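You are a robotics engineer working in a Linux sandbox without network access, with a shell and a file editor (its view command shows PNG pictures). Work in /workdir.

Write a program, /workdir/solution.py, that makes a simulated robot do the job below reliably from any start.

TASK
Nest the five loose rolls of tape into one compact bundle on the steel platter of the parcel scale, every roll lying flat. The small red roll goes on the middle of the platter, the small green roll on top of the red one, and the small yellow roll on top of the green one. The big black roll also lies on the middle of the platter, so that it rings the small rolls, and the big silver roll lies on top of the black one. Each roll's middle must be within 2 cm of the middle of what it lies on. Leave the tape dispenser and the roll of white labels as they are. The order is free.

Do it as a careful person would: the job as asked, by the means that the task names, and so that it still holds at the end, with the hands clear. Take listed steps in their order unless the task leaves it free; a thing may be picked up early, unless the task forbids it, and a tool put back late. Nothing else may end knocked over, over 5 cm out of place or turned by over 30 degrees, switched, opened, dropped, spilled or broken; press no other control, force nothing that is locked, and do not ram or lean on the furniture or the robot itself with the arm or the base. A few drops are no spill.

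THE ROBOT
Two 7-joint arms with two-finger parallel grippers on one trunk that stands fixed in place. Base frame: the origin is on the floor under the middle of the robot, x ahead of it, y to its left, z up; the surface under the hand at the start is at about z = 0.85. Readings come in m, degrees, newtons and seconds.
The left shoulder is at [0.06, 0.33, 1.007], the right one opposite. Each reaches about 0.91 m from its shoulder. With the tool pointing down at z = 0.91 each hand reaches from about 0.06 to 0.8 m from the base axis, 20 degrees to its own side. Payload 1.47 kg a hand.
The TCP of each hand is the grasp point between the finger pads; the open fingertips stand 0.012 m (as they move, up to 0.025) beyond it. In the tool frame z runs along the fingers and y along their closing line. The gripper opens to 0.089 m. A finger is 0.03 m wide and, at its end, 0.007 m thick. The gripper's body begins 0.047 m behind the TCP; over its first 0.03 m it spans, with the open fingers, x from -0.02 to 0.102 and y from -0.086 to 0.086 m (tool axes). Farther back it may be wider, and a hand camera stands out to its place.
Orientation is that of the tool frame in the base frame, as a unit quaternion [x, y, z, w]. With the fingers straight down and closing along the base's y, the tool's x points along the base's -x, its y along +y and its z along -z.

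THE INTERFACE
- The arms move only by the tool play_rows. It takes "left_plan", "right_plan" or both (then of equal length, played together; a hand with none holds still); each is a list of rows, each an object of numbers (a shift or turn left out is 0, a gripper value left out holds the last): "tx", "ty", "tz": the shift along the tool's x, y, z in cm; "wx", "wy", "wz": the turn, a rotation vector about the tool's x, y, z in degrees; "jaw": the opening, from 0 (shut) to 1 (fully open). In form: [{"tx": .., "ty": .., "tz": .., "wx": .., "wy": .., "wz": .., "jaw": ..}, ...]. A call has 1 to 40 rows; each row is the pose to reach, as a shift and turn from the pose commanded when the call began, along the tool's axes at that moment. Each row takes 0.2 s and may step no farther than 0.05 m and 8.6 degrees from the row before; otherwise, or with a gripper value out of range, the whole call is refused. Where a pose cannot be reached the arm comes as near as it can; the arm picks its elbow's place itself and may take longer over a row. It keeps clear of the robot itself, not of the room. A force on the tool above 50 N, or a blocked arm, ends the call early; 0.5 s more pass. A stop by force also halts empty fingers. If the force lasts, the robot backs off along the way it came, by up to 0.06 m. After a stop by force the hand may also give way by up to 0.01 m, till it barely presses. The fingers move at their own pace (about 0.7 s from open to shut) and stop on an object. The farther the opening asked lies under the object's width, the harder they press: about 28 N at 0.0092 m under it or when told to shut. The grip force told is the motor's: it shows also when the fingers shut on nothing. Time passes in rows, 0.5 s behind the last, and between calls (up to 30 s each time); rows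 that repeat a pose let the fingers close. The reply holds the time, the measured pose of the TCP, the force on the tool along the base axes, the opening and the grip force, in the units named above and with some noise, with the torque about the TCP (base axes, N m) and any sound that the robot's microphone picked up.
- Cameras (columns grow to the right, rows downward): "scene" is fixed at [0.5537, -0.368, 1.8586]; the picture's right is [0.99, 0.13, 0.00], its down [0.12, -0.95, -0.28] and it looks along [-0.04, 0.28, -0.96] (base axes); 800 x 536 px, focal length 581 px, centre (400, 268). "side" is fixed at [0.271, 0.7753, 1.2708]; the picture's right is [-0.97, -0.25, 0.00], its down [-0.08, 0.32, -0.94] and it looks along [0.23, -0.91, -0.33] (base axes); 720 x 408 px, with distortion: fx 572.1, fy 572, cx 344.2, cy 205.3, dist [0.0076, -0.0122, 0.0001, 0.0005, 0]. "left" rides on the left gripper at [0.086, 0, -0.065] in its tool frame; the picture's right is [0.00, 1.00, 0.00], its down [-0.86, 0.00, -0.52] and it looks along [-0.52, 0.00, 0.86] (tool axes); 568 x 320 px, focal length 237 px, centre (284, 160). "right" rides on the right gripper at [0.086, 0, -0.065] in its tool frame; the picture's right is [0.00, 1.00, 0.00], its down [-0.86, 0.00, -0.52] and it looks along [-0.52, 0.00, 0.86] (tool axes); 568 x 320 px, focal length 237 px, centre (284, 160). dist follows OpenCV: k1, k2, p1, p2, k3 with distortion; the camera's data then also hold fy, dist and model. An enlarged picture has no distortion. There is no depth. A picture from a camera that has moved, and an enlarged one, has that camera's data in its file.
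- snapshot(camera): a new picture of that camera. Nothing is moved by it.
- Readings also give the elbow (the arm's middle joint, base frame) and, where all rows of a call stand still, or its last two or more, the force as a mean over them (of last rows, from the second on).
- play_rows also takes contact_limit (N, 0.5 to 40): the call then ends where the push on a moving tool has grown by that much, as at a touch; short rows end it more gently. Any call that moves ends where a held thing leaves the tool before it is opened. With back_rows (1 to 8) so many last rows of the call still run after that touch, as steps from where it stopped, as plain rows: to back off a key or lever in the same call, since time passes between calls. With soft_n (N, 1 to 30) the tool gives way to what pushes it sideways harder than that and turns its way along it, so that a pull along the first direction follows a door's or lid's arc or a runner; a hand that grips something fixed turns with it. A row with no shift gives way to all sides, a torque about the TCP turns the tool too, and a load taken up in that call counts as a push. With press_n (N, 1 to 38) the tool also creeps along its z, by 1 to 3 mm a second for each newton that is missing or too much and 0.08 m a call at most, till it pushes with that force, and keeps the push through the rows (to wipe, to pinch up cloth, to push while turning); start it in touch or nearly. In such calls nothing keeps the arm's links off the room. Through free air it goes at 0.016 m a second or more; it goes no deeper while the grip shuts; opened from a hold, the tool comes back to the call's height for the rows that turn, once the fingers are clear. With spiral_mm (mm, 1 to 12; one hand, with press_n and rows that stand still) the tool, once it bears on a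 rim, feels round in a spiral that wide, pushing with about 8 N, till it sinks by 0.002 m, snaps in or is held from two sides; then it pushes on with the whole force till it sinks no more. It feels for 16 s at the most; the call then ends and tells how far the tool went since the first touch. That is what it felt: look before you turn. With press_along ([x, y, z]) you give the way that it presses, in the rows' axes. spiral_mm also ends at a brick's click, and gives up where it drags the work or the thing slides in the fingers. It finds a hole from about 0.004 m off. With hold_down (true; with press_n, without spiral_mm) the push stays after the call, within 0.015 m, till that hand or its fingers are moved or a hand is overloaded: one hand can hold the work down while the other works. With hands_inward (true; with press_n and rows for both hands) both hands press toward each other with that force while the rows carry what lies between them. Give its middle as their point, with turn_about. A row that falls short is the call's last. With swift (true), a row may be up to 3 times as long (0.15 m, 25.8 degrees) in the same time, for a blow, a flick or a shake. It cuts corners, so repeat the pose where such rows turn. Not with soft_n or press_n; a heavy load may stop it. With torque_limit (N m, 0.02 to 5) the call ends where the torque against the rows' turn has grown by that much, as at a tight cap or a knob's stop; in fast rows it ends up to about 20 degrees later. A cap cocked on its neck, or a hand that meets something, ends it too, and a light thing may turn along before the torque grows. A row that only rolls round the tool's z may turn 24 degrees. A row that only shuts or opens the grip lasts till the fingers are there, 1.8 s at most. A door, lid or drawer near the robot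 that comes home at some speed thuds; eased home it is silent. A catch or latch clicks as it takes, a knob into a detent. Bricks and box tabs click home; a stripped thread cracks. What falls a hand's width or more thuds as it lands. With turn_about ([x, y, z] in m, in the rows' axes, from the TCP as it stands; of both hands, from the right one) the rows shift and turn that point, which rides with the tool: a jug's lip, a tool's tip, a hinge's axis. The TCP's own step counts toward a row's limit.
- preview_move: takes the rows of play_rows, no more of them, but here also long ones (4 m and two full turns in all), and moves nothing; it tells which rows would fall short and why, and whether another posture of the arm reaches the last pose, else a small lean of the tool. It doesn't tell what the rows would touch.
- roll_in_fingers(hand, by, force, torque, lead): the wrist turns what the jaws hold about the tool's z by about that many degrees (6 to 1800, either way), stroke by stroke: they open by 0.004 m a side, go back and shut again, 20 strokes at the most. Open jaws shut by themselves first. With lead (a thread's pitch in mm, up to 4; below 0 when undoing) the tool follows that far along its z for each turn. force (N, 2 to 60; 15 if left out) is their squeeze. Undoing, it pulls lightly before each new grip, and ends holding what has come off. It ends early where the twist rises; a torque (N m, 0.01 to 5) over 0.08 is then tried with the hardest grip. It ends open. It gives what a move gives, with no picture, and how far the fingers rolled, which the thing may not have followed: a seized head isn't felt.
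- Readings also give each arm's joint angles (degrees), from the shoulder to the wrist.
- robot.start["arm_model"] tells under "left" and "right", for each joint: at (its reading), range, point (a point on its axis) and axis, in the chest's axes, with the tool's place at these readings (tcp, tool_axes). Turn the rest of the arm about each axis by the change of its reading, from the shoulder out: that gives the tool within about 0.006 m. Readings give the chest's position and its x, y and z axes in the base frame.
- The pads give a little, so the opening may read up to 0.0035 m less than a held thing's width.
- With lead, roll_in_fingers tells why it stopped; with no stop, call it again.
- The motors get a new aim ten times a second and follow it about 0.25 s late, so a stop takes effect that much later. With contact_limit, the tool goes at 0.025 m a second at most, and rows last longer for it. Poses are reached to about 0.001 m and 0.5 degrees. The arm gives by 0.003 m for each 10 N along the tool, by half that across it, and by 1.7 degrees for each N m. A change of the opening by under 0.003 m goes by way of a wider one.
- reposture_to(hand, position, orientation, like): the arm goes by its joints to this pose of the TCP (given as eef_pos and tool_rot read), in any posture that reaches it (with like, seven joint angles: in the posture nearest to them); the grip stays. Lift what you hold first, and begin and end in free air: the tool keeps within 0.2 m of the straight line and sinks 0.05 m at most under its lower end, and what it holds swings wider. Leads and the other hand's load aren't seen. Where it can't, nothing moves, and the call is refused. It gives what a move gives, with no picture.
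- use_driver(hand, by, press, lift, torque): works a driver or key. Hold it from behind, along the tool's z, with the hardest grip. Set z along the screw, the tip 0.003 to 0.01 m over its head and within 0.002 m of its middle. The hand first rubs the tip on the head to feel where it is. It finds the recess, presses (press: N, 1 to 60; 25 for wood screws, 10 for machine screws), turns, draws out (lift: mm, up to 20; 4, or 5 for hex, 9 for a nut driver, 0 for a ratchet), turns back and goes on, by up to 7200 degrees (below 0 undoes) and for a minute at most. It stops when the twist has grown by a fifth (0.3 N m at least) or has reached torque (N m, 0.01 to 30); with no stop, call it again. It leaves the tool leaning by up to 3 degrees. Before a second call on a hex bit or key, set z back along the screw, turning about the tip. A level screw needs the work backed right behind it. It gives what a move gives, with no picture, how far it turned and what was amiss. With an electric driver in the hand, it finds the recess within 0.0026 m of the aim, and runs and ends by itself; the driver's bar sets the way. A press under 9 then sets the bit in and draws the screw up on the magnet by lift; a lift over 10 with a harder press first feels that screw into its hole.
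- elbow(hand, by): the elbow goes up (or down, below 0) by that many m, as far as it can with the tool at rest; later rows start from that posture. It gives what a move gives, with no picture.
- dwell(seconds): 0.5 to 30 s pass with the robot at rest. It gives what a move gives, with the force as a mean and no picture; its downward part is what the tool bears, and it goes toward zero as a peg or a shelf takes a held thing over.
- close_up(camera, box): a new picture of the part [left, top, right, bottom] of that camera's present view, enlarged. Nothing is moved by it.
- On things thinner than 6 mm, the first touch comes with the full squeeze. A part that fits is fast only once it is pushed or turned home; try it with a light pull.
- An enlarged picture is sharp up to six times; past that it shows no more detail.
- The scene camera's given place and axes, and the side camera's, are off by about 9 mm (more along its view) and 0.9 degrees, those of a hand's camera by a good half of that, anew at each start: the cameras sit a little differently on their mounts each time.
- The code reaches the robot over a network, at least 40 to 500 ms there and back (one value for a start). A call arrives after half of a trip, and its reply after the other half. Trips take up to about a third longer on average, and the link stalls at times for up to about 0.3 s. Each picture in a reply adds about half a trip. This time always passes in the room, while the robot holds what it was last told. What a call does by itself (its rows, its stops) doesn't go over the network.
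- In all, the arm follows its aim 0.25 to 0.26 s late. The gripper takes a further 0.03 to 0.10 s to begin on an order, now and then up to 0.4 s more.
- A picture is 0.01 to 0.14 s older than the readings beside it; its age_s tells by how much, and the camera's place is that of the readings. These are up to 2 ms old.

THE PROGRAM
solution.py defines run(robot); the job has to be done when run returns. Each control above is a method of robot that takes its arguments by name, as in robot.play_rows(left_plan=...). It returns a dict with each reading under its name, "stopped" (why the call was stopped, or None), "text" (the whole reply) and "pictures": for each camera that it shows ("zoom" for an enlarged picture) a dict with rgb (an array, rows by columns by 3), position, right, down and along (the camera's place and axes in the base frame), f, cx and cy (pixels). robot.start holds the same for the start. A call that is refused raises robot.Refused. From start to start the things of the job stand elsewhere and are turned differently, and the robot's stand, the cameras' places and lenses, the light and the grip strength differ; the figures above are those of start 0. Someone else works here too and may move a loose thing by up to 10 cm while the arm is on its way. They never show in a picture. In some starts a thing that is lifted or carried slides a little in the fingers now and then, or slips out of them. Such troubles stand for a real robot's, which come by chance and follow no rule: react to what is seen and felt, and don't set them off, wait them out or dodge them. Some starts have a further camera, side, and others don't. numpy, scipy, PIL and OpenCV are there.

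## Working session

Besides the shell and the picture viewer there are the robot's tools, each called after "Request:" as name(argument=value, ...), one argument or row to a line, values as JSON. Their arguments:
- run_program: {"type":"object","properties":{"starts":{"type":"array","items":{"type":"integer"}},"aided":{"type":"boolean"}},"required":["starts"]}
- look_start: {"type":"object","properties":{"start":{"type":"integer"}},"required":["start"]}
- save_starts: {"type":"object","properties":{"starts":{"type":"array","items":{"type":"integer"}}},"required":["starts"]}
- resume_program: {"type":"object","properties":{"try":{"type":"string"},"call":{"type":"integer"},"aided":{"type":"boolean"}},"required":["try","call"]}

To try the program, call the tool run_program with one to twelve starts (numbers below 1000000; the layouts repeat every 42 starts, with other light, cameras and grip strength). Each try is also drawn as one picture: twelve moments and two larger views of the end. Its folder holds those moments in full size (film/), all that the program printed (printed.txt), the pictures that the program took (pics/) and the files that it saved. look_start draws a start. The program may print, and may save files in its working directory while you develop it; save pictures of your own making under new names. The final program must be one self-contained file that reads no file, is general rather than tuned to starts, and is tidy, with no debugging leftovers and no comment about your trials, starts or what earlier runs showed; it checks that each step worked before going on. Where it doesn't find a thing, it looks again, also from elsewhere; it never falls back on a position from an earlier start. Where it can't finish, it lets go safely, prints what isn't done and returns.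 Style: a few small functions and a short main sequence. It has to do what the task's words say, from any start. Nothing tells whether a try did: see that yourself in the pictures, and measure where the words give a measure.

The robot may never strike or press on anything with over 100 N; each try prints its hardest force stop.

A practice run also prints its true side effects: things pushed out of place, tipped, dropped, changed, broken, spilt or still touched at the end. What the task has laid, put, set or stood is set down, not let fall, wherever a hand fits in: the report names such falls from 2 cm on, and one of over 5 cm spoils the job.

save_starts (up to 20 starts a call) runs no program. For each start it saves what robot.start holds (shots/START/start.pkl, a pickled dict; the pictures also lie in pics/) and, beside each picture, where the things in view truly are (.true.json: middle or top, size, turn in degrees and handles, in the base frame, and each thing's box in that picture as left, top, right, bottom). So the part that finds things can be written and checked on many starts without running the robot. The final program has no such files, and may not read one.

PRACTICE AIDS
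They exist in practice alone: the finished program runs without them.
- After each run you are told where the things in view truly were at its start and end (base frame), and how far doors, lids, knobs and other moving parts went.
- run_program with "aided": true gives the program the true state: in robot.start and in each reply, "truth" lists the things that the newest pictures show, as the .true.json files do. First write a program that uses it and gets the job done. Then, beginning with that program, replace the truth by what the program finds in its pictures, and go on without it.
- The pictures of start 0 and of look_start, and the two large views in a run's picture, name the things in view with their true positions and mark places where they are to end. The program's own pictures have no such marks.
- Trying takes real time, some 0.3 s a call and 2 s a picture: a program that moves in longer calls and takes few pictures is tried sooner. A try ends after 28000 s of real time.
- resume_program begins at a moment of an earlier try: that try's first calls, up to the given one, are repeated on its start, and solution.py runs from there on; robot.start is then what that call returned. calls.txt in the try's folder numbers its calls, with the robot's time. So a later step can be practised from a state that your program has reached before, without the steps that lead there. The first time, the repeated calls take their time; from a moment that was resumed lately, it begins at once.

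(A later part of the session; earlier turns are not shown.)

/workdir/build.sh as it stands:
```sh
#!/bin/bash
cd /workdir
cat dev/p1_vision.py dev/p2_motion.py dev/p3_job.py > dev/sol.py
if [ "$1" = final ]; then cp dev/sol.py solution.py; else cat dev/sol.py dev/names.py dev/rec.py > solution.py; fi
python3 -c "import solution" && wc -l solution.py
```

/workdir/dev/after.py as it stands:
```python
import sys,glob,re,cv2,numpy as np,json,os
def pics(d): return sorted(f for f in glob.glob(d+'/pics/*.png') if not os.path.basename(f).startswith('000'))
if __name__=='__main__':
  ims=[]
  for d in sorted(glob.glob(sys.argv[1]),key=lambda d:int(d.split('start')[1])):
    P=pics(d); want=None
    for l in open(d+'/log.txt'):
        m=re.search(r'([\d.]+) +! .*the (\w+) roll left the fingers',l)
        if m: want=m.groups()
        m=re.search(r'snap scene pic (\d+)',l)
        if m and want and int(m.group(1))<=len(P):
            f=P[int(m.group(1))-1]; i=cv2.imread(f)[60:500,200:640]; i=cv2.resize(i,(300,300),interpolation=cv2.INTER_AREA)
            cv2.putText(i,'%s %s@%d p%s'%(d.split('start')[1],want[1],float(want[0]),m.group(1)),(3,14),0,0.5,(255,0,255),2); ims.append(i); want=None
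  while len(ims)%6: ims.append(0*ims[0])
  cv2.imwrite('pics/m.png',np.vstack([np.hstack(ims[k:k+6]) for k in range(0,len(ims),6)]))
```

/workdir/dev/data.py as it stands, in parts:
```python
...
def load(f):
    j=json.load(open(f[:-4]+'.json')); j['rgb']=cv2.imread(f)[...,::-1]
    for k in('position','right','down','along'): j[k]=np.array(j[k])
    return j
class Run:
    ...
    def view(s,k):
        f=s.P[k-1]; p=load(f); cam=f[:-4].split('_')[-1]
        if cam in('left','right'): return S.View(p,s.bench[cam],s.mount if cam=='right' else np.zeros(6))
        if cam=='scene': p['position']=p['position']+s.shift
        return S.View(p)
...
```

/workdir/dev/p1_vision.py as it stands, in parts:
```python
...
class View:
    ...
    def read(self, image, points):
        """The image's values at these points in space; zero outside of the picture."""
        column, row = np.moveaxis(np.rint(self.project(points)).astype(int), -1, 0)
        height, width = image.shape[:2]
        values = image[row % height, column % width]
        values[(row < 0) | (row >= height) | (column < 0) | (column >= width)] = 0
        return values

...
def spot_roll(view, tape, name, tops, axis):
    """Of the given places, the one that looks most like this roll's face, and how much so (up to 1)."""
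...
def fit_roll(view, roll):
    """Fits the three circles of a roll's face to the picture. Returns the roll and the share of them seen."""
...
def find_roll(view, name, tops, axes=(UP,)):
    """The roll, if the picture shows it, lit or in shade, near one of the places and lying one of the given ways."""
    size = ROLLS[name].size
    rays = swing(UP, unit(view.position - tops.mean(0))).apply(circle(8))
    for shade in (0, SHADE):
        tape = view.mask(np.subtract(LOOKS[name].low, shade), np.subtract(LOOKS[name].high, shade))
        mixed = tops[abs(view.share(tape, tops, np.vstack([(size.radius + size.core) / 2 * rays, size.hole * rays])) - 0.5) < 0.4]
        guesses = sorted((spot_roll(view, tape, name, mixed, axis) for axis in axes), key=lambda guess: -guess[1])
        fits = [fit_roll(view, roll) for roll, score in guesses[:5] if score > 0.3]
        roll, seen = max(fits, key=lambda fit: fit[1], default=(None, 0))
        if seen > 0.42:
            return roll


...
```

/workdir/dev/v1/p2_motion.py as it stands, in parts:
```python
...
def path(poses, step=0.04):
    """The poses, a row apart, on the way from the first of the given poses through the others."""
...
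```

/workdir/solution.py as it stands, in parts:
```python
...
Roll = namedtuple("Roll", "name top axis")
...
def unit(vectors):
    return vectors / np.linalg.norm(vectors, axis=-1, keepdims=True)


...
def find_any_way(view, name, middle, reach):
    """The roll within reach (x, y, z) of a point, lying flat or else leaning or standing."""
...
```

```bash
cd /workdir; cat > /tmp/t.py <<'E'
import sys,time; sys.path.insert(0,'/workdir/dev')
from data import *
from solution import *
import solution as S
r=Run('runs/006_start0')
f0=S.fit_roll
def f(view,roll):
    o=f0(view,roll); print('  ',np.round(roll.top,3),np.round(roll.axis,2),'->',np.round(o[0].top,3),np.round(o[0].axis,2),round(o[1],2)); return o
S.fit_roll=f
find_any_way(r.view(93),'silver',np.array([.62,.05,.91]),(.48,.72,.05))
find_any_way(r.view(86),'silver',np.array([*r.place[:2],.948]),(.24,.24,.082))
for k in(93,86): f(r.view(k),Roll('silver',np.array([0.49831578, -0.05725639,  0.88564438] if k==93 else [0.4892,-0.0578,0.9054]),unit(np.array([0.04,-1,0]))))
i=cv2.imread(r.P[92])[195:285,355:445]; cv2.imwrite('pics/m.png',cv2.resize(i,None,fx=6,fy=6,interpolation=cv2.INTER_CUBIC))
E
python3 /tmp/t.py
```

```text
   [ 0.612 -0.267  0.91 ] [0. 0. 1.] -> [ 0.621 -0.257  0.804] [-0.  0.  1.] 0.0
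   [ 0.804 -0.334  0.91 ] [0.35 0.61 0.71] -> [ 0.792 -0.334  0.946] [0.43 0.53 0.73] 0.0
   [0.42  0.359 0.91 ] [-0.8  -0.46  0.37] -> [0.416 0.389 0.87 ] [-0.78 -0.48  0.4 ] 0.0
   [ 0.503 -0.092  0.91 ] [-0.   -0.37  0.93] -> [ 0.503 -0.095  0.938] [ 0.   -0.37  0.93] 0.0
   [ 0.503 -0.084  0.91 ] [-0.   -0.71  0.71] -> [ 0.503 -0.094  0.945] [ 0.02 -0.66  0.75] 0.0
   [ 0.503 -0.084  0.91 ] [0.   0.37 0.93] -> [ 0.505 -0.092  0.941] [0.04 0.21 0.98] 0.0
   [ 0.612 -0.267  0.91 ] [ 0.19 -0.32  0.93] -> [ 0.613 -0.269  0.912] [ 0.31 -0.29  0.91] 0.0
   [ 0.612 -0.267  0.91 ] [-0.   -0.37  0.93] -> [ 0.615 -0.263  0.869] [-0.03 -0.52  0.85] 0.0
   [ 0.612 -0.259  0.91 ] [-0.19 -0.32  0.93] -> [ 0.611 -0.262  0.912] [-0.33 -0.27  0.91] 0.0
   [ 0.612 -0.267  0.91 ] [-0.37  0.    0.93] -> [ 0.616 -0.262  0.87 ] [-0.31  0.21  0.93] 0.0
   [ 0.603 -0.259  0.91 ] [-0.32  0.19  0.93] -> [ 0.603 -0.26   0.91 ] [-0.31  0.26  0.91] 0.0
   [ 0.619 -0.27   1.022] [0. 0. 1.] -> [ 0.615 -0.27   1.02 ] [0. 0. 1.] 0.0
   [ 0.611 -0.27   0.948] [0. 0. 1.] -> [ 0.611 -0.271  0.956] [-0. -0.  1.] 0.0
   [ 0.619 -0.27   1.022] [0.37 0.   0.93] -> [ 0.616 -0.27   1.02 ] [ 0.11 -0.    0.99] 0.0
   [ 0.611 -0.27   1.022] [-0.37  0.    0.93] -> [ 0.615 -0.27   1.02 ] [0.01 0.02 1.  ] 0.0
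   [ 0.619 -0.27   1.022] [0.32 0.19 0.93] -> [ 0.616 -0.27   1.02 ] [ 0.11 -0.    0.99] 0.0
   [ 0.611 -0.27   1.022] [-0.32  0.19  0.93] -> [ 0.615 -0.27   1.02 ] [0.01 0.03 1.  ] 0.0
   [ 0.619 -0.27   1.022] [ 0.32 -0.19  0.93] -> [ 0.615 -0.27   1.02 ] [0.01 0.03 1.  ] 0.0
   [ 0.611 -0.27   0.967] [-0.32  0.19  0.93] -> [ 0.61  -0.27   0.959] [-0.13  0.04  0.99] 0.0
   [ 0.611 -0.27   0.967] [0.   0.37 0.93] -> [ 0.612 -0.27   0.96 ] [0.2  0.17 0.96] 0.0
   [ 0.611 -0.27   0.967] [0.19 0.32 0.93] -> [ 0.613 -0.27   0.96 ] [0.27 0.11 0.96] 0.0
   [ 0.611 -0.27   0.967] [-0.19  0.32  0.93] -> [ 0.611 -0.27   0.957] [-0.06  0.08  1.  ] 0.0
   [ 0.611 -0.27   0.967] [-0.37  0.    0.93] -> [ 0.61  -0.271  0.96 ] [-0.16 -0.02  0.99] 0.0
   [ 0.498 -0.057  0.886] [ 0.04 -1.    0.  ] -> [ 0.498 -0.057  0.886] [ 0.04 -1.    0.03] 0.53
   [ 0.489 -0.058  0.905] [ 0.04 -1.    0.  ] -> [ 0.499 -0.065  0.913] [ 0.05 -0.99 -0.12] 0.24
```

View /workdir/pics/m.png

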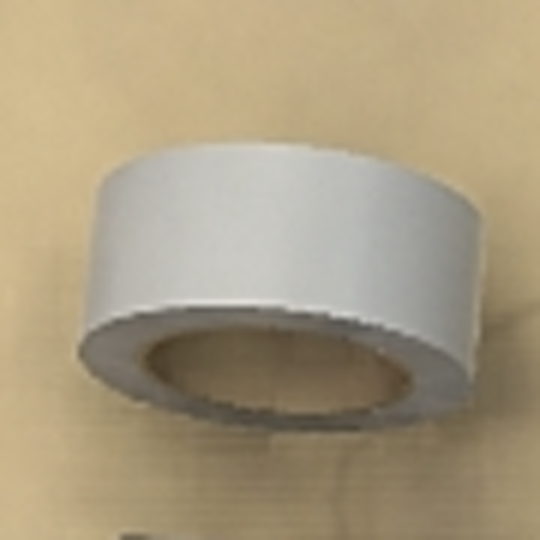

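```bash
cd /workdir; python3 - <<'E'
p='dev/p1_vision.py'; s=open(p).read()
s=s.replace('''        guesses = sorted((spot_roll(view, tape, name, mixed, axis) for axis in axes), key=lambda guess: -guess[1])
        fits = [fit_roll(view, roll) for roll, score in guesses[:5] if score > 0.3]
''','''        guesses = [spot_roll(view, tape, name, mixed, axis) for axis in axes]
        fits = [fit_roll(view, roll) for roll, score in guesses if score > 0.3]
''')
open(p,'w').write(s)
E
./build.sh; time python3 /tmp/t.py | awk '$NF>0'
```

```text
1143 solution.py
   [ 0.612 -0.242  0.91 ] [0.   0.71 0.71] -> [ 0.613 -0.24   0.891] [0.05 0.67 0.74] 0.21
   [ 0.62  -0.242  0.91 ] [-0.46 -0.8   0.37] -> [ 0.623 -0.237  0.868] [-0.48 -0.77  0.43] 0.19
   [ 0.503 -0.067  0.91 ] [-0. -1.  0.] -> [ 0.498 -0.057  0.884] [ 0.04 -1.    0.03] 0.54
   [ 0.494 -0.036  0.892] [0.   0.93 0.37] -> [ 0.497 -0.04   0.897] [0.01 0.94 0.35] 0.15
   [ 0.503 -0.086  0.911] [ 0.46 -0.8   0.37] -> [ 0.512 -0.1    0.932] [ 0.32 -0.89  0.32] 0.13
   [ 0.498 -0.057  0.886] [ 0.04 -1.    0.  ] -> [ 0.498 -0.057  0.886] [ 0.04 -1.    0.03] 0.53
   [ 0.489 -0.058  0.905] [ 0.04 -1.    0.  ] -> [ 0.499 -0.065  0.913] [ 0.05 -0.99 -0.12] 0.24
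real	0m27.090s
user	0m26.730s
sys	0m0.192s
```

Request:
run_program(
  starts=[0,3,5,9,14,16,2,6,7,8,10,11],
  aided=true,
)

```text
start 0: the program ran to its end; ended at 298 s after 193 calls; force stops 0; side effects: none; picture: runs/007_start0/film.png
truly, at the start (base frame, m): insulating tape middle [0.402, -0.256, 0.859], turned 118.0 degrees; parcel scale platter top [0.61, -0.27, 0.908], turned -90.0 degrees; insulating tape middle [0.578, -0.074, 0.859], turned -50.0 degrees; duct tape middle [0.877, -0.026, 0.874], turned 142.0 degrees; insulating tape middle [0.375, 0.035, 0.859], turned 48.0 degrees; duct tape middle [0.726, 0.259, 0.874], turned 130.0 degrees; parcel scale pan middle [0.61, -0.27, 0.904], slid to -0.0 (shut -0.002, open 0.012); tape dispenser middle [0.41, 0.4, 0.886], turned -80.0 degrees; parcel scale power switch middle [0.767, -0.2, 1.025], turned to 90.0 degrees (shut 0.0, open 90.0)
truly, at the end (base frame, m): insulating tape middle [0.61, -0.27, 0.917], turned 118.0 degrees; parcel scale platter top [0.61, -0.27, 0.908], turned -90.0 degrees; insulating tape middle [0.609, -0.27, 0.936], turned -50.0 degrees; duct tape middle [0.609, -0.27, 0.932], turned 175.0 degrees; insulating tape middle [0.608, -0.271, 0.955], turned 47.0 degrees; duct tape middle [0.606, -0.272, 0.98], turned 134.0 degrees; tape dispenser middle [0.41, 0.4, 0.886], turned -80.0 degrees
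truly, parts that move: parcel scale pan slides from -2 (shut) to 12 (open) mm: -0 at the start, -0 to 0.4 on the way, 0.4 at the end; parcel scale power switch turns from 0 (shut) to 90 (open) degrees: 90 at the start, 90 to 90 on the way, 90 at the end; parcel scale tare button slides from 0 (shut) to 4 (open) mm: -0 at the start, -0 to -0 on the way, -0 at the end; packing bench middle drawer slides from 0 (shut) to 382 (open) mm: 0 at the start, 0 to 0 on the way, 0 at the end
refused: row 1 steps farther than a row can; nothing moved
the left hand fell short
the black roll left the fingers
the silver roll left the fingers
All five rolls are nested on the platter.
sim 298.2 cpu 15.3

start 3: the program ran to its end; ended at 438 s after 222 calls; force stops 0; side effects: none; picture: runs/007_start3/film.png
truly, at the start (base frame, m): insulating tape middle [0.461, -0.075, 0.859], turned 125.0 degrees; parcel scale platter top [0.66, -0.22, 0.908], turned -90.0 degrees; insulating tape middle [0.494, 0.096, 0.859], turned 123.0 degrees; duct tape middle [0.8, 0.179, 0.874], turned -60.0 degrees; insulating tape middle [0.605, 0.355, 0.859], turned -131.0 degrees; duct tape middle [0.796, 0.358, 0.874], turned -114.0 degrees; tape dispenser middle [0.46, 0.45, 0.886], turned -80.0 degrees; parcel scale pan middle [0.66, -0.22, 0.904], slid to -0.0 (shut -0.002, open 0.012); drive hub middle [0.44, 0.6, 0.869], turned 90.0 degrees
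truly, at the end (base frame, m): insulating tape middle [0.659, -0.222, 0.917], turned 126.0 degrees; parcel scale platter top [0.66, -0.22, 0.908], turned -90.0 degrees; insulating tape middle [0.659, -0.221, 0.936], turned 123.0 degrees; duct tape middle [0.661, -0.222, 0.932], turned -77.0 degrees; insulating tape middle [0.66, -0.221, 0.955], turned -133.0 degrees; duct tape middle [0.66, -0.223, 0.98], turned -28.0 degrees; tape dispenser middle [0.46, 0.45, 0.886], turned -80.0 degrees; drive hub middle [0.44, 0.6, 0.869], turned 90.0 degrees; water strainer middle [0.43, 0.73, 0.882], turned 90.0 degrees
truly, parts that move: parcel scale pan slides from -2 (shut) to 12 (open) mm: -0 at the start, -0 to 0.4 on the way, 0.4 at the end; parcel scale tare button slides from 0 (shut) to 4 (open) mm: -0 at the start, -0 to -0 on the way, -0 at the end; parcel scale power switch turns from 0 (shut) to 90 (open) degrees: 90 at the start, 90 to 90 on the way, 90 at the end; packing bench top drawer slides from 0 (shut) to 382 (open) mm: 0 at the start, 0 to 0 on the way, 0 at the end; label printer print button slides from 0 (shut) to 4 (open) mm: -0 at the start, -0 to -0 on the way, -0 at the end; label printer label dial turns from 0 (shut) to 120 (open) degrees: 0 at the start, 0 to 0 on the way, 0 at the end; label printer lid turns from 0 (shut) to 88 (open) degrees: -0 at the start, -0 to -0 on the way, -0 at the end
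the silver roll left the fingers
the silver roll left the fingers
All five rolls are nested on the platter.
sim 438.2 cpu 17.7

start 5: the program ran to its end; ended at 324 s after 175 calls; force stops 0; side effects: none; picture: runs/007_start5/film.png
truly, at the start (base frame, m): insulating tape middle [0.435, -0.181, 0.859], turned -178.0 degrees; parcel scale platter top [0.71, -0.27, 0.908], turned -90.0 degrees; insulating tape middle [0.541, -0.042, 0.859], turned 60.0 degrees; duct tape middle [0.834, -0.045, 0.874], turned 173.0 degrees; insulating tape middle [0.438, -0.011, 0.859], turned 110.0 degrees; duct tape middle [0.635, 0.236, 0.874], turned -164.0 degrees; parcel scale pan middle [0.71, -0.27, 0.904], slid to -0.0 (shut -0.002, open 0.012)
truly, at the end (base frame, m): insulating tape middle [0.711, -0.271, 0.917], turned -173.0 degrees; parcel scale platter top [0.71, -0.27, 0.908], turned -90.0 degrees; insulating tape middle [0.711, -0.269, 0.936], turned 66.0 degrees; duct tape middle [0.711, -0.273, 0.932], turned -141.0 degrees; insulating tape middle [0.711, -0.272, 0.955], turned 115.0 degrees; duct tape middle [0.711, -0.273, 0.98], turned 165.0 degrees; drive hub middle [0.49, 0.55, 0.869], turned 90.0 degrees; tape dispenser middle [0.51, 0.4, 0.886], turned -80.0 degrees; water strainer middle [0.48, 0.68, 0.882], turned 90.0 degrees
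truly, parts that move: parcel scale pan slides from -2 (shut) to 12 (open) mm: -0 at the start, -0 to 0.4 on the way, 0.4 at the end; parcel scale tare button slides from 0 (shut) to 4 (open) mm: -0 at the start, -0 to -0 on the way, -0 at the end; parcel scale power switch turns from 0 (shut) to 90 (open) degrees: 90 at the start, 90 to 90 on the way, 90 at the end; packing bench top drawer slides from 0 (shut) to 382 (open) mm: 0 at the start, 0 to 0 on the way, 0 at the end; packing bench middle drawer slides from 0 (shut) to 382 (open) mm: 0 at the start, 0 to 0 on the way, 0 at the end; label printer print button slides from 0 (shut) to 4 (open) mm: -0 at the start, -0 to -0 on the way, -0 at the end
the black roll left the fingers
All five rolls are nested on the platter.
sim 324.2 cpu 14.4

start 9: the program ran to its end; ended at 257 s after 168 calls; force stops 0; side effects: none; picture: runs/007_start9/film.png
truly, at the start (base frame, m): insulating tape middle [0.663, -0.084, 0.859], turned 26.0 degrees; parcel scale platter top [0.66, -0.27, 0.908], turned -90.0 degrees; insulating tape middle [0.39, 0.171, 0.859], turned 164.0 degrees; duct tape middle [0.764, 0.155, 0.874], turned -26.0 degrees; insulating tape middle [0.55, 0.055, 0.859], turned 69.0 degrees; duct tape middle [0.86, 0.381, 0.874], turned 55.0 degrees; tape dispenser middle [0.46, 0.4, 0.886], turned -80.0 degrees; carton middle [0.56, -0.85, 0.915], turned -87.0 degrees; drive hub middle [0.44, 0.55, 0.869], turned 90.0 degrees
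truly, at the end (base frame, m): insulating tape middle [0.659, -0.269, 0.917], turned 26.0 degrees; parcel scale platter top [0.66, -0.27, 0.908], turned -90.0 degrees; insulating tape middle [0.658, -0.268, 0.936], turned 165.0 degrees; duct tape middle [0.659, -0.271, 0.932], turned -45.0 degrees; insulating tape middle [0.659, -0.272, 0.955], turned 71.0 degrees; duct tape middle [0.658, -0.272, 0.98], turned 60.0 degrees; drive hub middle [0.44, 0.55, 0.869], turned 90.0 degrees; tape dispenser middle [0.46, 0.4, 0.886], turned -80.0 degrees
truly, parts that move: parcel scale pan slides from -2 (shut) to 12 (open) mm: -0 at the start, -0 to 0.4 on the way, 0.4 at the end; parcel scale tare button slides from 0 (shut) to 4 (open) mm: -0 at the start, -0 to -0 on the way, -0 at the end; parcel scale power switch turns from 0 (shut) to 90 (open) degrees: 90 at the start, 90 to 90 on the way, 90 at the end; packing bench top drawer slides from 0 (shut) to 382 (open) mm: 0 at the start, 0 to 0 on the way, 0 at the end; packing bench middle drawer slides from 0 (shut) to 382 (open) mm: 0 at the start, 0 to 0 on the way, 0 at the end; label printer print button slides from 0 (shut) to 4 (open) mm: -0 at the start, -0 to -0 on the way, -0 at the end; label printer lid turns from 0 (shut) to 88 (open) degrees: -0 at the start, -0 to -0 on the way, -0 at the end; label printer label dial turns from 0 (shut) to 120 (open) degrees: 0 at the start, 0 to 0 on the way, 0 at the end
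refused: row 1 steps farther than a row can; nothing moved
the right hand fell short
All five rolls are nested on the platter.
sim 257.2 cpu 12.0

start 14: the program ran to its end; ended at 280 s after 182 calls; force stops 0; side effects: none; picture: runs/007_start14/film.png
truly, at the start (base frame, m): insulating tape middle [0.388, 0.333, 0.859], turned 161.0 degrees; parcel scale platter top [0.66, -0.17, 0.908], turned -90.0 degrees; insulating tape middle [0.49, 0.315, 0.859], turned 19.0 degrees; duct tape middle [0.677, 0.068, 0.874], turned -173.0 degrees; insulating tape middle [0.62, 0.239, 0.859], turned -34.0 degrees; duct tape middle [0.7, 0.446, 0.874], turned -167.0 degrees; parcel scale pan middle [0.66, -0.17, 0.904], slid to -0.0 (shut -0.002, open 0.012); parcel scale power switch middle [0.817, -0.1, 1.025], turned to 90.0 degrees (shut 0.0, open 90.0); tape dispenser middle [0.46, 0.5, 0.886], turned -80.0 degrees; parcel scale tare button middle [0.822, -0.245, 1.025], slid to -0.0 (shut 0.0, open 0.004)
truly, at the end (base frame, m): insulating tape middle [0.659, -0.172, 0.917], turned 164.0 degrees; parcel scale platter top [0.66, -0.17, 0.908], turned -90.0 degrees; insulating tape middle [0.66, -0.171, 0.936], turned 16.0 degrees; duct tape middle [0.661, -0.171, 0.932], turned -125.0 degrees; insulating tape middle [0.661, -0.17, 0.955], turned -35.0 degrees; duct tape middle [0.662, -0.171, 0.98], turned -169.0 degrees; tape dispenser middle [0.46, 0.5, 0.886], turned -80.0 degrees; drive hub middle [0.44, 0.65, 0.869], turned 90.0 degrees; carton middle [0.56, -0.75, 0.915], turned -87.0 degrees
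truly, parts that move: parcel scale pan slides from -2 (shut) to 12 (open) mm: -0 at the start, -0 to 0.4 on the way, 0.4 at the end; parcel scale power switch turns from 0 (shut) to 90 (open) degrees: 90 at the start, 90 to 90 on the way, 90 at the end; parcel scale tare button slides from 0 (shut) to 4 (open) mm: -0 at the start, -0 to -0 on the way, -0 at the end; packing bench top drawer slides from 0 (shut) to 382 (open) mm: 0 at the start, 0 to 0 on the way, 0 at the end; packing bench middle drawer slides from 0 (shut) to 382 (open) mm: 0 at the start, 0 to 0 on the way, 0 at the end; label printer print button slides from 0 (shut) to 4 (open) mm: -0 at the start, -0 to -0 on the way, -0 at the end; label printer lid turns from 0 (shut) to 88 (open) degrees: -0 at the start, -0 to -0 on the way, -0 at the end
All five rolls are nested on the platter.
sim 280.4 cpu 12.4

start 16: the program ran to its end; ended at 337 s after 211 calls; force stops 0; side effects: none; picture: runs/007_start16/film.png
truly, at the start (base frame, m): insulating tape middle [0.323, -0.365, 0.859], turned -159.0 degrees; parcel scale platter top [0.51, -0.27, 0.908], turned -90.0 degrees; insulating tape middle [0.349, 0.186, 0.859], turned 129.0 degrees; duct tape middle [0.755, 0.071, 0.874], turned -154.0 degrees; insulating tape middle [0.242, -0.052, 0.859], turned -17.0 degrees; duct tape middle [0.558, 0.294, 0.874], turned 71.0 degrees; parcel scale pan middle [0.51, -0.27, 0.904], slid to -0.0 (shut -0.002, open 0.012); parcel scale power switch middle [0.667, -0.2, 1.025], turned to 90.0 degrees (shut 0.0, open 90.0); tape dispenser middle [0.31, 0.4, 0.886], turned -80.0 degrees; parcel scale tare button middle [0.672, -0.345, 1.025], slid to -0.0 (shut 0.0, open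 0.004)
truly, at the end (base frame, m): insulating tape middle [0.509, -0.273, 0.917], turned -164.0 degrees; parcel scale platter top [0.51, -0.27, 0.908], turned -90.0 degrees; insulating tape middle [0.509, -0.275, 0.936], turned 129.0 degrees; duct tape middle [0.509, -0.274, 0.932], turned -143.0 degrees; insulating tape middle [0.508, -0.276, 0.955], turned -22.0 degrees; duct tape middle [0.509, -0.275, 0.98], turned 75.0 degrees; drive hub middle [0.29, 0.55, 0.869], turned 90.0 degrees; tape dispenser middle [0.31, 0.4, 0.886], turned -80.0 degrees; water strainer middle [0.28, 0.68, 0.882], turned 90.0 degrees; label printer print button middle [0.524, 0.628, 0.922], slid to -0.0 (shut 0.0, open 0.004); label printer label dial middle [0.519, 0.7, 0.922], turned to 0.0 degrees (shut 0.0, open 120.0); parcel scale pan middle [0.51, -0.27, 0.904], slid to 0.0004 (shut -0.002, open 0.012); label printer power switch middle [0.519, 0.772, 0.922], turned to 90.0 degrees (shut 0.0, open 90.0); carton middle [0.41, -0.85, 0.915], turned -87.0 degrees
truly, parts that move: parcel scale pan slides from -2 (shut) to 12 (open) mm: -0 at the start, -0 to 0.4 on the way, 0.4 at the end; parcel scale power switch turns from 0 (shut) to 90 (open) degrees: 90 at the start, 90 to 90 on the way, 90 at the end; parcel scale tare button slides from 0 (shut) to 4 (open) mm: -0 at the start, -0 to -0 on the way, -0 at the end; label printer print button slides from 0 (shut) to 4 (open) mm: -0 at the start, -0 to -0 on the way, -0 at the end; label printer label dial turns from 0 (shut) to 120 (open) degrees: 0 at the start, 0 to 0 on the way, 0 at the end; label printer power switch turns from 0 (shut) to 90 (open) degrees: 90 at the start, 90 to 90 on the way, 90 at the end; packing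 bench top drawer slides from 0 (shut) to 382 (open) mm: 0 at the start, 0 to 0 on the way, 0 at the end; packing bench middle drawer slides from 0 (shut) to 382 (open) mm: 0 at the start, 0 to 0 on the way, 0 at the end
refused: row 1 steps farther than a row can; nothing moved
the left hand fell short
the red roll left the fingers
the black roll left the fingers
the black roll left the fingers
All five rolls are nested on the platter.
sim 336.6 cpu 17.7

start 2: the program ran to its end; ended at 236 s after 144 calls; force stops 0; side effects: none; picture: runs/007_start2/film.png
truly, at the start (base frame, m): insulating tape middle [0.42, -0.064, 0.859], turned 25.0 degrees; parcel scale platter top [0.66, -0.17, 0.908], turned -90.0 degrees; insulating tape middle [0.51, 0.182, 0.859], turned 37.0 degrees; duct tape middle [0.633, 0.039, 0.874], turned -157.0 degrees; insulating tape middle [0.396, 0.28, 0.859], turned -157.0 degrees; duct tape middle [0.744, 0.391, 0.874], turned -154.0 degrees; parcel scale pan middle [0.66, -0.17, 0.904], slid to -0.0 (shut -0.002, open 0.012); tape dispenser middle [0.46, 0.5, 0.886], turned -80.0 degrees; parcel scale power switch middle [0.817, -0.1, 1.025], turned to 90.0 degrees (shut 0.0, open 90.0)
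truly, at the end (base frame, m): insulating tape middle [0.66, -0.171, 0.917], turned 24.0 degrees; parcel scale platter top [0.66, -0.17, 0.908], turned -90.0 degrees; insulating tape middle [0.661, -0.172, 0.936], turned 37.0 degrees; duct tape middle [0.661, -0.17, 0.932], turned -167.0 degrees; insulating tape middle [0.661, -0.173, 0.955], turned -155.0 degrees; duct tape middle [0.661, -0.171, 0.98], turned -160.0 degrees; tape dispenser middle [0.46, 0.5, 0.886], turned -80.0 degrees; drive hub middle [0.44, 0.65, 0.869], turned 90.0 degrees; water strainer middle [0.43, 0.78, 0.882], turned 90.0 degrees; carton middle [0.56, -0.75, 0.915], turned -87.0 degrees
truly, parts that move: parcel scale pan slides from -2 (shut) to 12 (open) mm: -0 at the start, -0 to 0.4 on the way, 0.4 at the end; parcel scale power switch turns from 0 (shut) to 90 (open) degrees: 90 at the start, 90 to 90 on the way, 90 at the end; parcel scale tare button slides from 0 (shut) to 4 (open) mm: -0 at the start, -0 to -0 on the way, -0 at the end; packing bench top drawer slides from 0 (shut) to 382 (open) mm: 0 at the start, 0 to 0 on the way, 0 at the end; packing bench middle drawer slides from 0 (shut) to 382 (open) mm: 0 at the start, 0 to 0 on the way, 0 at the end; label printer print button slides from 0 (shut) to 4 (open) mm: -0 at the start, -0 to -0 on the way, -0 at the end
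All five rolls are nested on the platter.
sim 235.6 cpu 11.1

start 6: the program ran to its end; ended at 232 s after 160 calls; force stops 0; side effects: none; picture: runs/007_start6/film.png
truly, at the start (base frame, m): insulating tape middle [0.369, -0.048, 0.859], turned 179.0 degrees; parcel scale platter top [0.61, -0.17, 0.908], turned -90.0 degrees; insulating tape middle [0.44, 0.156, 0.859], turned -44.0 degrees; duct tape middle [0.68, 0.234, 0.874], turned -11.0 degrees; insulating tape middle [0.356, 0.293, 0.859], turned 126.0 degrees; duct tape middle [0.759, 0.435, 0.874], turned -33.0 degrees; tape dispenser middle [0.41, 0.5, 0.886], turned -80.0 degrees; parcel scale pan middle [0.61, -0.17, 0.904], slid to -0.0 (shut -0.002, open 0.012); parcel scale power switch middle [0.767, -0.1, 1.025], turned to 90.0 degrees (shut 0.0, open 90.0); drive hub middle [0.39, 0.65, 0.869], turned 90.0 degrees; parcel scale tare button middle [0.772, -0.245, 1.025], slid to -0.0 (shut 0.0, open 0.004)
truly, at the end (base frame, m): insulating tape middle [0.609, -0.169, 0.917], turned 179.0 degrees; parcel scale platter top [0.61, -0.17, 0.908], turned -90.0 degrees; insulating tape middle [0.609, -0.169, 0.936], turned -45.0 degrees; duct tape middle [0.608, -0.168, 0.932], turned -14.0 degrees; insulating tape middle [0.608, -0.169, 0.955], turned 126.0 degrees; duct tape middle [0.607, -0.169, 0.98], turned -34.0 degrees; tape dispenser middle [0.41, 0.5, 0.886], turned -80.0 degrees; drive hub middle [0.39, 0.65, 0.869], turned 90.0 degrees; water strainer middle [0.38, 0.78, 0.882], turned 90.0 degrees; carton middle [0.51, -0.75, 0.915], turned -87.0 degrees
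truly, parts that move: parcel scale pan slides from -2 (shut) to 12 (open) mm: -0 at the start, -0 to 0.4 on the way, 0.4 at the end; parcel scale power switch turns from 0 (shut) to 90 (open) degrees: 90 at the start, 90 to 90 on the way, 90 at the end; parcel scale tare button slides from 0 (shut) to 4 (open) mm: -0 at the start, -0 to -0 on the way, -0 at the end; packing bench top drawer slides from 0 (shut) to 382 (open) mm: 0 at the start, 0 to 0 on the way, 0 at the end; packing bench middle drawer slides from 0 (shut) to 382 (open) mm: 0 at the start, 0 to 0 on the way, 0 at the end; label printer print button slides from 0 (shut) to 4 (open) mm: -0 at the start, -0 to -0 on the way, -0 at the end; label printer lid turns from 0 (shut) to 88 (open) degrees: -0 at the start, -0 to -0 on the way, -0 at the end; label printer label dial turns from 0 (shut) to 120 (open) degrees: 0 at the start, 0 to 0 on the way, 0 at the end
All five rolls are nested on the platter.
sim 232.2 cpu 10.5

start 7: the program ran to its end; ended at 213 s after 158 calls; force stops 0; side effects: none; picture: runs/007_start7/film.png
truly, at the start (base frame, m): insulating tape middle [0.557, -0.012, 0.859], turned -26.0 degrees; parcel scale platter top [0.61, -0.27, 0.908], turned -90.0 degrees; insulating tape middle [0.34, 0.174, 0.859], turned 104.0 degrees; duct tape middle [0.756, 0.035, 0.874], turned -90.0 degrees; insulating tape middle [0.508, 0.078, 0.859], turned -172.0 degrees; duct tape middle [0.579, 0.351, 0.874], turned 33.0 degrees; tape dispenser middle [0.41, 0.4, 0.886], turned -80.0 degrees; parcel scale pan middle [0.61, -0.27, 0.904], slid to -0.0 (shut -0.002, open 0.012); parcel scale power switch middle [0.767, -0.2, 1.025], turned to 90.0 degrees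 (shut 0.0, open 90.0)
truly, at the end (base frame, m): insulating tape middle [0.61, -0.271, 0.917], turned -26.0 degrees; parcel scale platter top [0.61, -0.27, 0.908], turned -90.0 degrees; insulating tape middle [0.61, -0.272, 0.936], turned 105.0 degrees; duct tape middle [0.611, -0.271, 0.932], turned -81.0 degrees; insulating tape middle [0.609, -0.271, 0.955], turned -173.0 degrees; duct tape middle [0.61, -0.272, 0.98], turned 34.0 degrees; drive hub middle [0.39, 0.55, 0.869], turned 90.0 degrees; tape dispenser middle [0.41, 0.4, 0.886], turned -80.0 degrees; water strainer middle [0.38, 0.68, 0.882], turned 90.0 degrees
truly, parts that move: parcel scale pan slides from -2 (shut) to 12 (open) mm: -0 at the start, -0 to 0.4 on the way, 0.4 at the end; parcel scale power switch turns from 0 (shut) to 90 (open) degrees: 90 at the start, 90 to 90 on the way, 90 at the end; label printer print button slides from 0 (shut) to 4 (open) mm: -0 at the start, -0 to -0 on the way, -0 at the end; parcel scale tare button slides from 0 (shut) to 4 (open) mm: -0 at the start, -0 to -0 on the way, -0 at the end; packing bench top drawer slides from 0 (shut) to 382 (open) mm: 0 at the start, 0 to 0 on the way, 0 at the end; packing bench middle drawer slides from 0 (shut) to 382 (open) mm: 0 at the start, 0 to 0 on the way, 0 at the end; label printer label dial turns from 0 (shut) to 120 (open) degrees: 0 at the start, 0 to 0 on the way, 0 at the end
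All five rolls are nested on the platter.
sim 213.4 cpu 10.9

start 8: the program ran to its end; ended at 253 s after 165 calls; force stops 0; side effects: none; picture: runs/007_start8/film.png
truly, at the start (base frame, m): insulating tape middle [0.387, -0.231, 0.859], turned 87.0 degrees; parcel scale platter top [0.61, -0.22, 0.908], turned -90.0 degrees; insulating tape middle [0.549, 0.02, 0.859], turned 99.0 degrees; duct tape middle [0.726, 0.167, 0.874], turned 138.0 degrees; insulating tape middle [0.583, 0.113, 0.859], turned -42.0 degrees; duct tape middle [0.676, 0.352, 0.874], turned 175.0 degrees; parcel scale pan middle [0.61, -0.22, 0.904], slid to -0.0 (shut -0.002, open 0.012); tape dispenser middle [0.41, 0.45, 0.886], turned -80.0 degrees; parcel scale power switch middle [0.767, -0.15, 1.025], turned to 90.0 degrees (shut 0.0, open 90.0)
truly, at the end (base frame, m): insulating tape middle [0.61, -0.221, 0.917], turned 87.0 degrees; parcel scale platter top [0.61, -0.22, 0.908], turned -90.0 degrees; insulating tape middle [0.611, -0.221, 0.936], turned 98.0 degrees; duct tape middle [0.611, -0.224, 0.932], turned 137.0 degrees; insulating tape middle [0.61, -0.22, 0.955], turned -44.0 degrees; duct tape middle [0.611, -0.223, 0.98], turned 178.0 degrees; tape dispenser middle [0.41, 0.45, 0.886], turned -80.0 degrees; drive hub middle [0.39, 0.6, 0.869], turned 90.0 degrees; carton middle [0.51, -0.8, 0.915], turned -87.0 degrees
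truly, parts that move: parcel scale pan slides from -2 (shut) to 12 (open) mm: -0 at the start, -0 to 0.4 on the way, 0.4 at the end; parcel scale power switch turns from 0 (shut) to 90 (open) degrees: 90 at the start, 90 to 90 on the way, 90 at the end; parcel scale tare button slides from 0 (shut) to 4 (open) mm: -0 at the start, -0 to -0 on the way, -0 at the end; packing bench middle drawer slides from 0 (shut) to 382 (open) mm: 0 at the start, 0 to 0 on the way, 0 at the end; label printer print button slides from 0 (shut) to 4 (open) mm: -0 at the start, -0 to -0 on the way, -0 at the end; label printer label dial turns from 0 (shut) to 120 (open) degrees: 0 at the start, 0 to 0 on the way, 0 at the end
All five rolls are nested on the platter.
sim 253.3 cpu 11.8

start 10: the program ran to its end; ended at 279 s after 196 calls; force stops 0; side effects: none; picture: runs/007_start10/film.png
truly, at the start (base frame, m): insulating tape middle [0.404, 0.099, 0.859], turned -8.0 degrees; parcel scale platter top [0.66, -0.22, 0.908], turned -90.0 degrees; insulating tape middle [0.677, 0.026, 0.859], turned 46.0 degrees; duct tape middle [0.795, 0.218, 0.874], turned -168.0 degrees; insulating tape middle [0.525, 0.286, 0.859], turned -22.0 degrees; duct tape middle [0.719, 0.433, 0.874], turned 109.0 degrees; tape dispenser middle [0.46, 0.45, 0.886], turned -80.0 degrees; parcel scale pan middle [0.66, -0.22, 0.904], slid to -0.0 (shut -0.002, open 0.012)
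truly, at the end (base frame, m): insulating tape middle [0.66, -0.219, 0.917], turned -8.0 degrees; parcel scale platter top [0.66, -0.22, 0.908], turned -90.0 degrees; insulating tape middle [0.66, -0.221, 0.936], turned 44.0 degrees; duct tape middle [0.658, -0.219, 0.932], turned -163.0 degrees; insulating tape middle [0.659, -0.221, 0.955], turned -21.0 degrees; duct tape middle [0.657, -0.221, 0.98], turned 117.0 degrees; tape dispenser middle [0.46, 0.45, 0.886], turned -80.0 degrees; drive hub middle [0.44, 0.6, 0.869], turned 90.0 degrees; water strainer middle [0.43, 0.73, 0.882], turned 90.0 degrees
truly, parts that move: parcel scale pan slides from -2 (shut) to 12 (open) mm: -0 at the start, -0 to 0.4 on the way, 0.4 at the end; parcel scale tare button slides from 0 (shut) to 4 (open) mm: -0 at the start, -0 to -0 on the way, -0 at the end; parcel scale power switch turns from 0 (shut) to 90 (open) degrees: 90 at the start, 90 to 90 on the way, 90 at the end; packing bench top drawer slides from 0 (shut) to 382 (open) mm: 0 at the start, 0 to 0 on the way, 0 at the end; packing bench middle drawer slides from 0 (shut) to 382 (open) mm: 0 at the start, 0 to 0 on the way, 0 at the end; label printer label dial turns from 0 (shut) to 120 (open) degrees: 0 at the start, 0 to 0 on the way, 0 at the end; label printer lid turns from 0 (shut) to 88 (open) degrees: -0 at the start, -0 to -0 on the way, -0 at the end; label printer power switch turns from 0 (shut) to 90 (open) degrees: 90 at the start, 90 to 90 on the way, 90 at the end
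All five rolls are nested on the platter.
sim 278.9 cpu 13.6

start 11: the program ran to its end; ended at 228 s after 164 calls; force stops 0; side effects: none; picture: runs/007_start11/film.png
truly, at the start (base frame, m): insulating tape middle [0.62, -0.004, 0.859], turned -180.0 degrees; parcel scale platter top [0.61, -0.22, 0.908], turned -90.0 degrees; insulating tape middle [0.477, -0.017, 0.859], turned -156.0 degrees; duct tape middle [0.782, 0.285, 0.874], turned -131.0 degrees; insulating tape middle [0.425, 0.085, 0.859], turned -75.0 degrees; duct tape middle [0.558, 0.469, 0.874], turned 170.0 degrees; tape dispenser middle [0.41, 0.45, 0.886], turned -80.0 degrees; parcel scale pan middle [0.61, -0.22, 0.904], slid to -0.0 (shut -0.002, open 0.012); parcel scale power switch middle [0.767, -0.15, 1.025], turned to 90.0 degrees (shut 0.0, open 90.0); drive hub middle [0.39, 0.6, 0.869], turned 90.0 degrees
truly, at the end (base frame, m): insulating tape middle [0.611, -0.22, 0.917], turned 180.0 degrees; parcel scale platter top [0.61, -0.22, 0.908], turned -90.0 degrees; insulating tape middle [0.612, -0.22, 0.936], turned -156.0 degrees; duct tape middle [0.611, -0.222, 0.932], turned -135.0 degrees; insulating tape middle [0.611, -0.221, 0.955], turned -75.0 degrees; duct tape middle [0.612, -0.222, 0.98], turned 164.0 degrees; tape dispenser middle [0.41, 0.45, 0.886], turned -80.0 degrees; drive hub middle [0.39, 0.6, 0.869], turned 90.0 degrees; water strainer middle [0.38, 0.73, 0.882], turned 90.0 degrees; carton middle [0.51, -0.8, 0.915], turned -87.0 degrees
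truly, parts that move: parcel scale pan slides from -2 (shut) to 12 (open) mm: -0 at the start, -0 to 0.4 on the way, 0.4 at the end; parcel scale power switch turns from 0 (shut) to 90 (open) degrees: 90 at the start, 90 to 90 on the way, 90 at the end; parcel scale tare button slides from 0 (shut) to 4 (open) mm: -0 at the start, -0 to -0 on the way, -0 at the end; label printer print button slides from 0 (shut) to 4 (open) mm: -0 at the start, -0 to -0 on the way, -0 at the end; label printer label dial turns from 0 (shut) to 120 (open) degrees: 0 at the start, 0 to 0 on the way, 0 at the end; label printer lid turns from 0 (shut) to 88 (open) degrees: -0 at the start, -0 to -0 on the way, -0 at the end
refused: row 1 steps farther than a row can; nothing moved
the left hand fell short
All five rolls are nested on the platter.
sim 227.9 cpu 11.3
```

```bash
cd /workdir; head -8 runs/007_start0/log.txt | cut -c1-250; head -8 runs/007_start9/log.txt | cut -c1-250; python3 - <<'E'
import pickle
L=pickle.load(open('runs/007_start0/log.pkl','rb'))
print(L[0][2]['left_eef_pos'],L[1][0],L[1][1]['left_plan'][:3], L[1][2] if isinstance(L[1][2],str) else '')
print(L[2][0],L[2][1]['left_plan'][:3] if 'left_plan' in L[2][1] else '', L[2][2] if isinstance(L[2][2],str) else '')
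E
for s in 0 3 5 16; do echo == $s; grep -A14 "left the fingers" runs/007_start$s/log.txt | grep -v "^ *[0-9.]* *#\|withdraw\|map_bench\|find_near" | cut -c1-170 | head -24; done
```

```text
   0.0 > withdraw 
   4.0   #1 play_rows left 20  P([0.296, 0.3356, 1.0971] lean 0 yaw 76) w 0.0885 F [-1.0, 0.0, 0.4] J [142, -100, -15, 120, -38, 156, -175] ez 1.0  
   4.0   REFUSED play_rows row 1 steps farther than a row can; nothing moved
   5.2   #2 play_rows left 12  P([0.297, 0.3358, 1.0974] lean 0 yaw 76) w 0.0885 F [-0.2, 0.3, -0.4] J [142, -100, -15, 119, -38, 156, -175] ez 1.01  
   9.7   #3 reposture_to left 0  P([0.2401, 0.5007, 1.1] lean 0 yaw 0) w 0.0885 F [-0.2, 0.1, 0.8] J [-41, -44, -2, 132, -1, 93, -42] ez 1.25  
  15.9   #4 play_rows right 20  P([0.2619, -0.4331, 1.1059] lean 0 yaw -36) w 0.0886 F [0.2, 0.9, 0.2] J [164, -101, 4, 114, 15, 167, -146] ez 1.0  
  17.8   #5 play_rows right 6  P([0.2402, -0.5019, 1.0999] lean 0 yaw 0) w 0.0886 F [1.0, 1.1, 0.0] J [171, -100, 14, 117, 40, 158, -154] ez 1.01  
  23.6   #6 reposture_to right 0  P([0.2398, -0.5, 1.1005] lean 0 yaw 0) w 0.0886 F [0.7, 0.5, 0.2] J [-41, -44, -1, 132, -1, 93, -42] ez 1.25  
   0.0 > withdraw 
   6.2   #1 play_rows left 20  P([0.2594, 0.4407, 1.1067] lean 0 yaw 36) w 0.0891 F [-0.1, -0.6, 0.3] J [163, -101, 4, 114, 17, 166, -145] ez 1.0  
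   8.0   #2 play_rows left 6  P([0.2391, 0.5001, 1.1004] lean 0 yaw 0) w 0.0891 F [0.5, -1.1, -0.7] J [169, -100, 13, 117, 39, 159, -156] ez 1.01  
  12.9   #3 reposture_to left 0  P([0.2403, 0.5003, 1.1002] lean 0 yaw -0) w 0.0891 F [0.9, 1.3, 0.4] J [-41, -44, -1, 132, -1, 93, -42] ez 1.25  
  17.2   #4 play_rows right 20  P([0.2854, -0.521, 1.112] lean 0 yaw 57) w 0.0887 F [0.0, -0.3, -1.0] J [-175, -94, 22, 112, 53, 152, 175] ez 1.03  
  17.2   REFUSED play_rows row 1 steps farther than a row can; nothing moved
  18.1   #5 play_rows right 9  P([0.2844, -0.5197, 1.1123] lean 0 yaw 57) w 0.0887 F [-0.5, 0.4, -0.5] J [-175, -94, 22, 112, 53, 152, 176] ez 1.04  
  23.1   #6 reposture_to right 0  P([0.2395, -0.5, 1.0997] lean 0 yaw -0) w 0.0887 F [0.8, 0.0, -0.1] J [-42, -44, -1, 132, 0, 93, -43] ez 1.26  
[0.3761, 0.1089, 1.0928] play_rows [{'tx': 0.0, 'ty': 5.759994240007079e-05, 'tz': -0.028799942400064192, 'wx': -7.00715953259931e-15, 'wy': -4.289765183417498e-31, 'wz': 7.016709298534876e-15}, {'tx': 0.5444000000000004, 'ty': 1.5645120710879294, 'tz': -0.05447108792890306, 'wx': 0.004577627389149807, 'wy': -0.00028799990400043694, 'wz': 7.199999996157997}, {'tx': 1.0888000000000009, 'ty': 3.1289665422334587, 'tz': -0.08014223345776411, 'wx': 0.009119015942009671, 'wy': -0.0011519996159959976, 'wz': 14.399999969215196}] 
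play_rows [{'tx': 7.641158273773674, 'ty': -4.9164218831941335, 'tz': -0.15766782040102834, 'wx': -0.09800933987603104, 'wy': -0.016757097683580937, 'wz': 39.709764149560776}, {'tx': 9.022809734521232, 'ty': -5.830166270800929, 'tz': -0.18333092877115292, 'wx': -0.10254733430803566, 'wy': -0.014382533351831778, 'wz': 46.909764342694004}, {'tx': 10.40446119526879, 'ty': -6.743910658407726, 'tz': -0.20899403714127748, 'wx': -0.10736185348507911, 'wy': -0.011561981201045382, 'wz': 54.10976418459374}] row 1 steps farther than a row can; nothing moved
== 0
 118.8 ! add_to_bundle Trouble the black roll left the fingers
 126.9 > take_stock 
 126.9   < spot_on_bench black = black([0.6266, 0.0252, 0.898] tilt 0.0 err [-1.4, -0.8, 0.0] ttilt 0) cpu 0.4
 126.9   < spot_on_bench yellow = yellow([0.3785, 0.0357, 0.869] tilt 0.0 err [3.5, 0.7, 0.5] ttilt 0) cpu 0.3
 126.9   < spot_on_bench silver = silver([0.7258, 0.254, 0.898] tilt 0.0 err [-0.2, -5.0, 0.0] ttilt 0) cpu 0.4
--
 203.8 ! set_aside Trouble the silver roll left the fingers
 213.6 > take_stock 
 213.6   < spot_on_bench silver = silver([0.6818, 0.2057, 0.898] tilt 0.0 err [-0.2, -4.3, -0.0] ttilt 0) cpu 0.6
 218.7   < find_by_platter yellow = yellow([0.6083, -0.271, 0.965] tilt 0.0 err [0.3, 0.0, 0.5] ttilt 0) cpu 0.1
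 218.7   < find_by_platter black = black([0.6094, -0.2696, 0.956] tilt 0.0 err [0.4, 0.4, -0.0] ttilt 0) cpu 0.1
== 3
 327.0 ! add_to_bundle Trouble the silver roll left the fingers
 340.6 > take_stock 
 340.6   < spot_on_bench silver = silver([0.5549, 0.0618, 0.898] tilt 0.0 err [-7.1, -3.2, 0.0] ttilt 0) cpu 0.5
 346.9   < find_by_platter yellow = yellow([0.6601, -0.2209, 0.965] tilt 0.0 err [0.1, 0.1, 0.5] ttilt 0) cpu 0.1
 346.9   < find_by_platter black = black([0.6609, -0.2224, 0.956] tilt 0.0 err [-0.1, -0.4, 0.0] ttilt 0) cpu 0.1
--
 365.7 ! add_to_bundle Trouble the silver roll left the fingers
 376.6 > take_stock 
 376.6   < spot_on_bench silver = None cpu 0.9
 383.1   < find_any_way silver = silver([0.6484, -0.082, 0.9543] tilt 0.4 err [0.3, 1.0, -1.7] ttilt 0) cpu 0.2
 383.1   < find_by_platter silver = silver([0.6481, -0.0841, 0.956] tilt 0.0 err [0.1, -1.1, -0.0] ttilt 0) cpu 0.2
 383.1   < find_by_platter yellow = yellow([0.6601, -0.2207, 0.965] tilt 0.0 err [0.1, 0.3, 0.5] ttilt 0) cpu 0.1
== 5
 122.8 ! set_aside Trouble the black roll left the fingers
 132.2 > take_stock 
 132.2   < spot_on_bench black = black([0.7327, -0.0129, 0.898] tilt 0.0 err [-4.3, 5.1, -0.0] ttilt 0) cpu 0.4
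 132.2   < spot_on_bench yellow = yellow([0.4343, -0.0049, 0.869] tilt 0.0 err [-3.7, 6.1, 0.5] ttilt 0) cpu 0.2
 132.2   < spot_on_bench silver = silver([0.6316, 0.2419, 0.898] tilt 0.0 err [-3.4, 5.9, -0.0] ttilt 0) cpu 0.4
== 16
  52.0 ! set_aside Trouble the red roll left the fingers
  62.6 > take_stock 
  62.6   < spot_on_bench red = red([0.317, -0.3767, 0.869] tilt 0.0 err [-4.0, -7.7, 0.5] ttilt 0) cpu 0.2
  62.6   < spot_on_bench green = green([0.3389, 0.1873, 0.869] tilt 0.0 err [-10.1, 1.3, 0.5] ttilt 0) cpu 0.2
  62.6   < spot_on_bench black = black([0.7516, 0.0766, 0.898] tilt 0.0 err [-3.4, 5.6, 0.0] ttilt 0) cpu 0.2
  62.6   < spot_on_bench yellow = yellow([0.2333, -0.0557, 0.869] tilt 0.0 err [-8.7, -3.7, 0.5] ttilt 0) cpu 0.2
  62.6   < spot_on_bench silver = silver([0.5494, 0.2995, 0.898] tilt 0.0 err [-8.6, 5.5, 0.0] ttilt 0) cpu 0.3
--
 162.6 ! set_aside Trouble the black roll left the fingers
 173.9 > take_stock 
 173.9   < spot_on_bench black = black([0.7493, 0.0741, 0.898] tilt 0.0 err [-3.7, 5.1, -0.0] ttilt 0) cpu 0.3
 173.9   < spot_on_bench yellow = yellow([0.2333, -0.0556, 0.869] tilt 0.0 err [-8.7, -3.6, 0.5] ttilt 0) cpu 0.2
 173.9   < spot_on_bench silver = silver([0.5493, 0.2995, 0.898] tilt 0.0 err [-8.7, 5.5, 0.0] ttilt 0) cpu 0.3
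--
 198.7 ! set_aside Trouble the black roll left the fingers
 208.5 > take_stock 
 208.5   < spot_on_bench black = black([0.6949, 0.0571, 0.898] tilt 0.0 err [-4.1, 4.1, -0.0] ttilt 0) cpu 0.3
 208.5   < spot_on_bench yellow = yellow([0.2333, -0.0556, 0.869] tilt 0.0 err [-8.7, -3.6, 0.5] ttilt 0) cpu 0.3
 208.5   < spot_on_bench silver = silver([0.5493, 0.2995, 0.898] tilt 0.0 err [-8.7, 5.5, 0.0] ttilt 0) cpu 0.4
```

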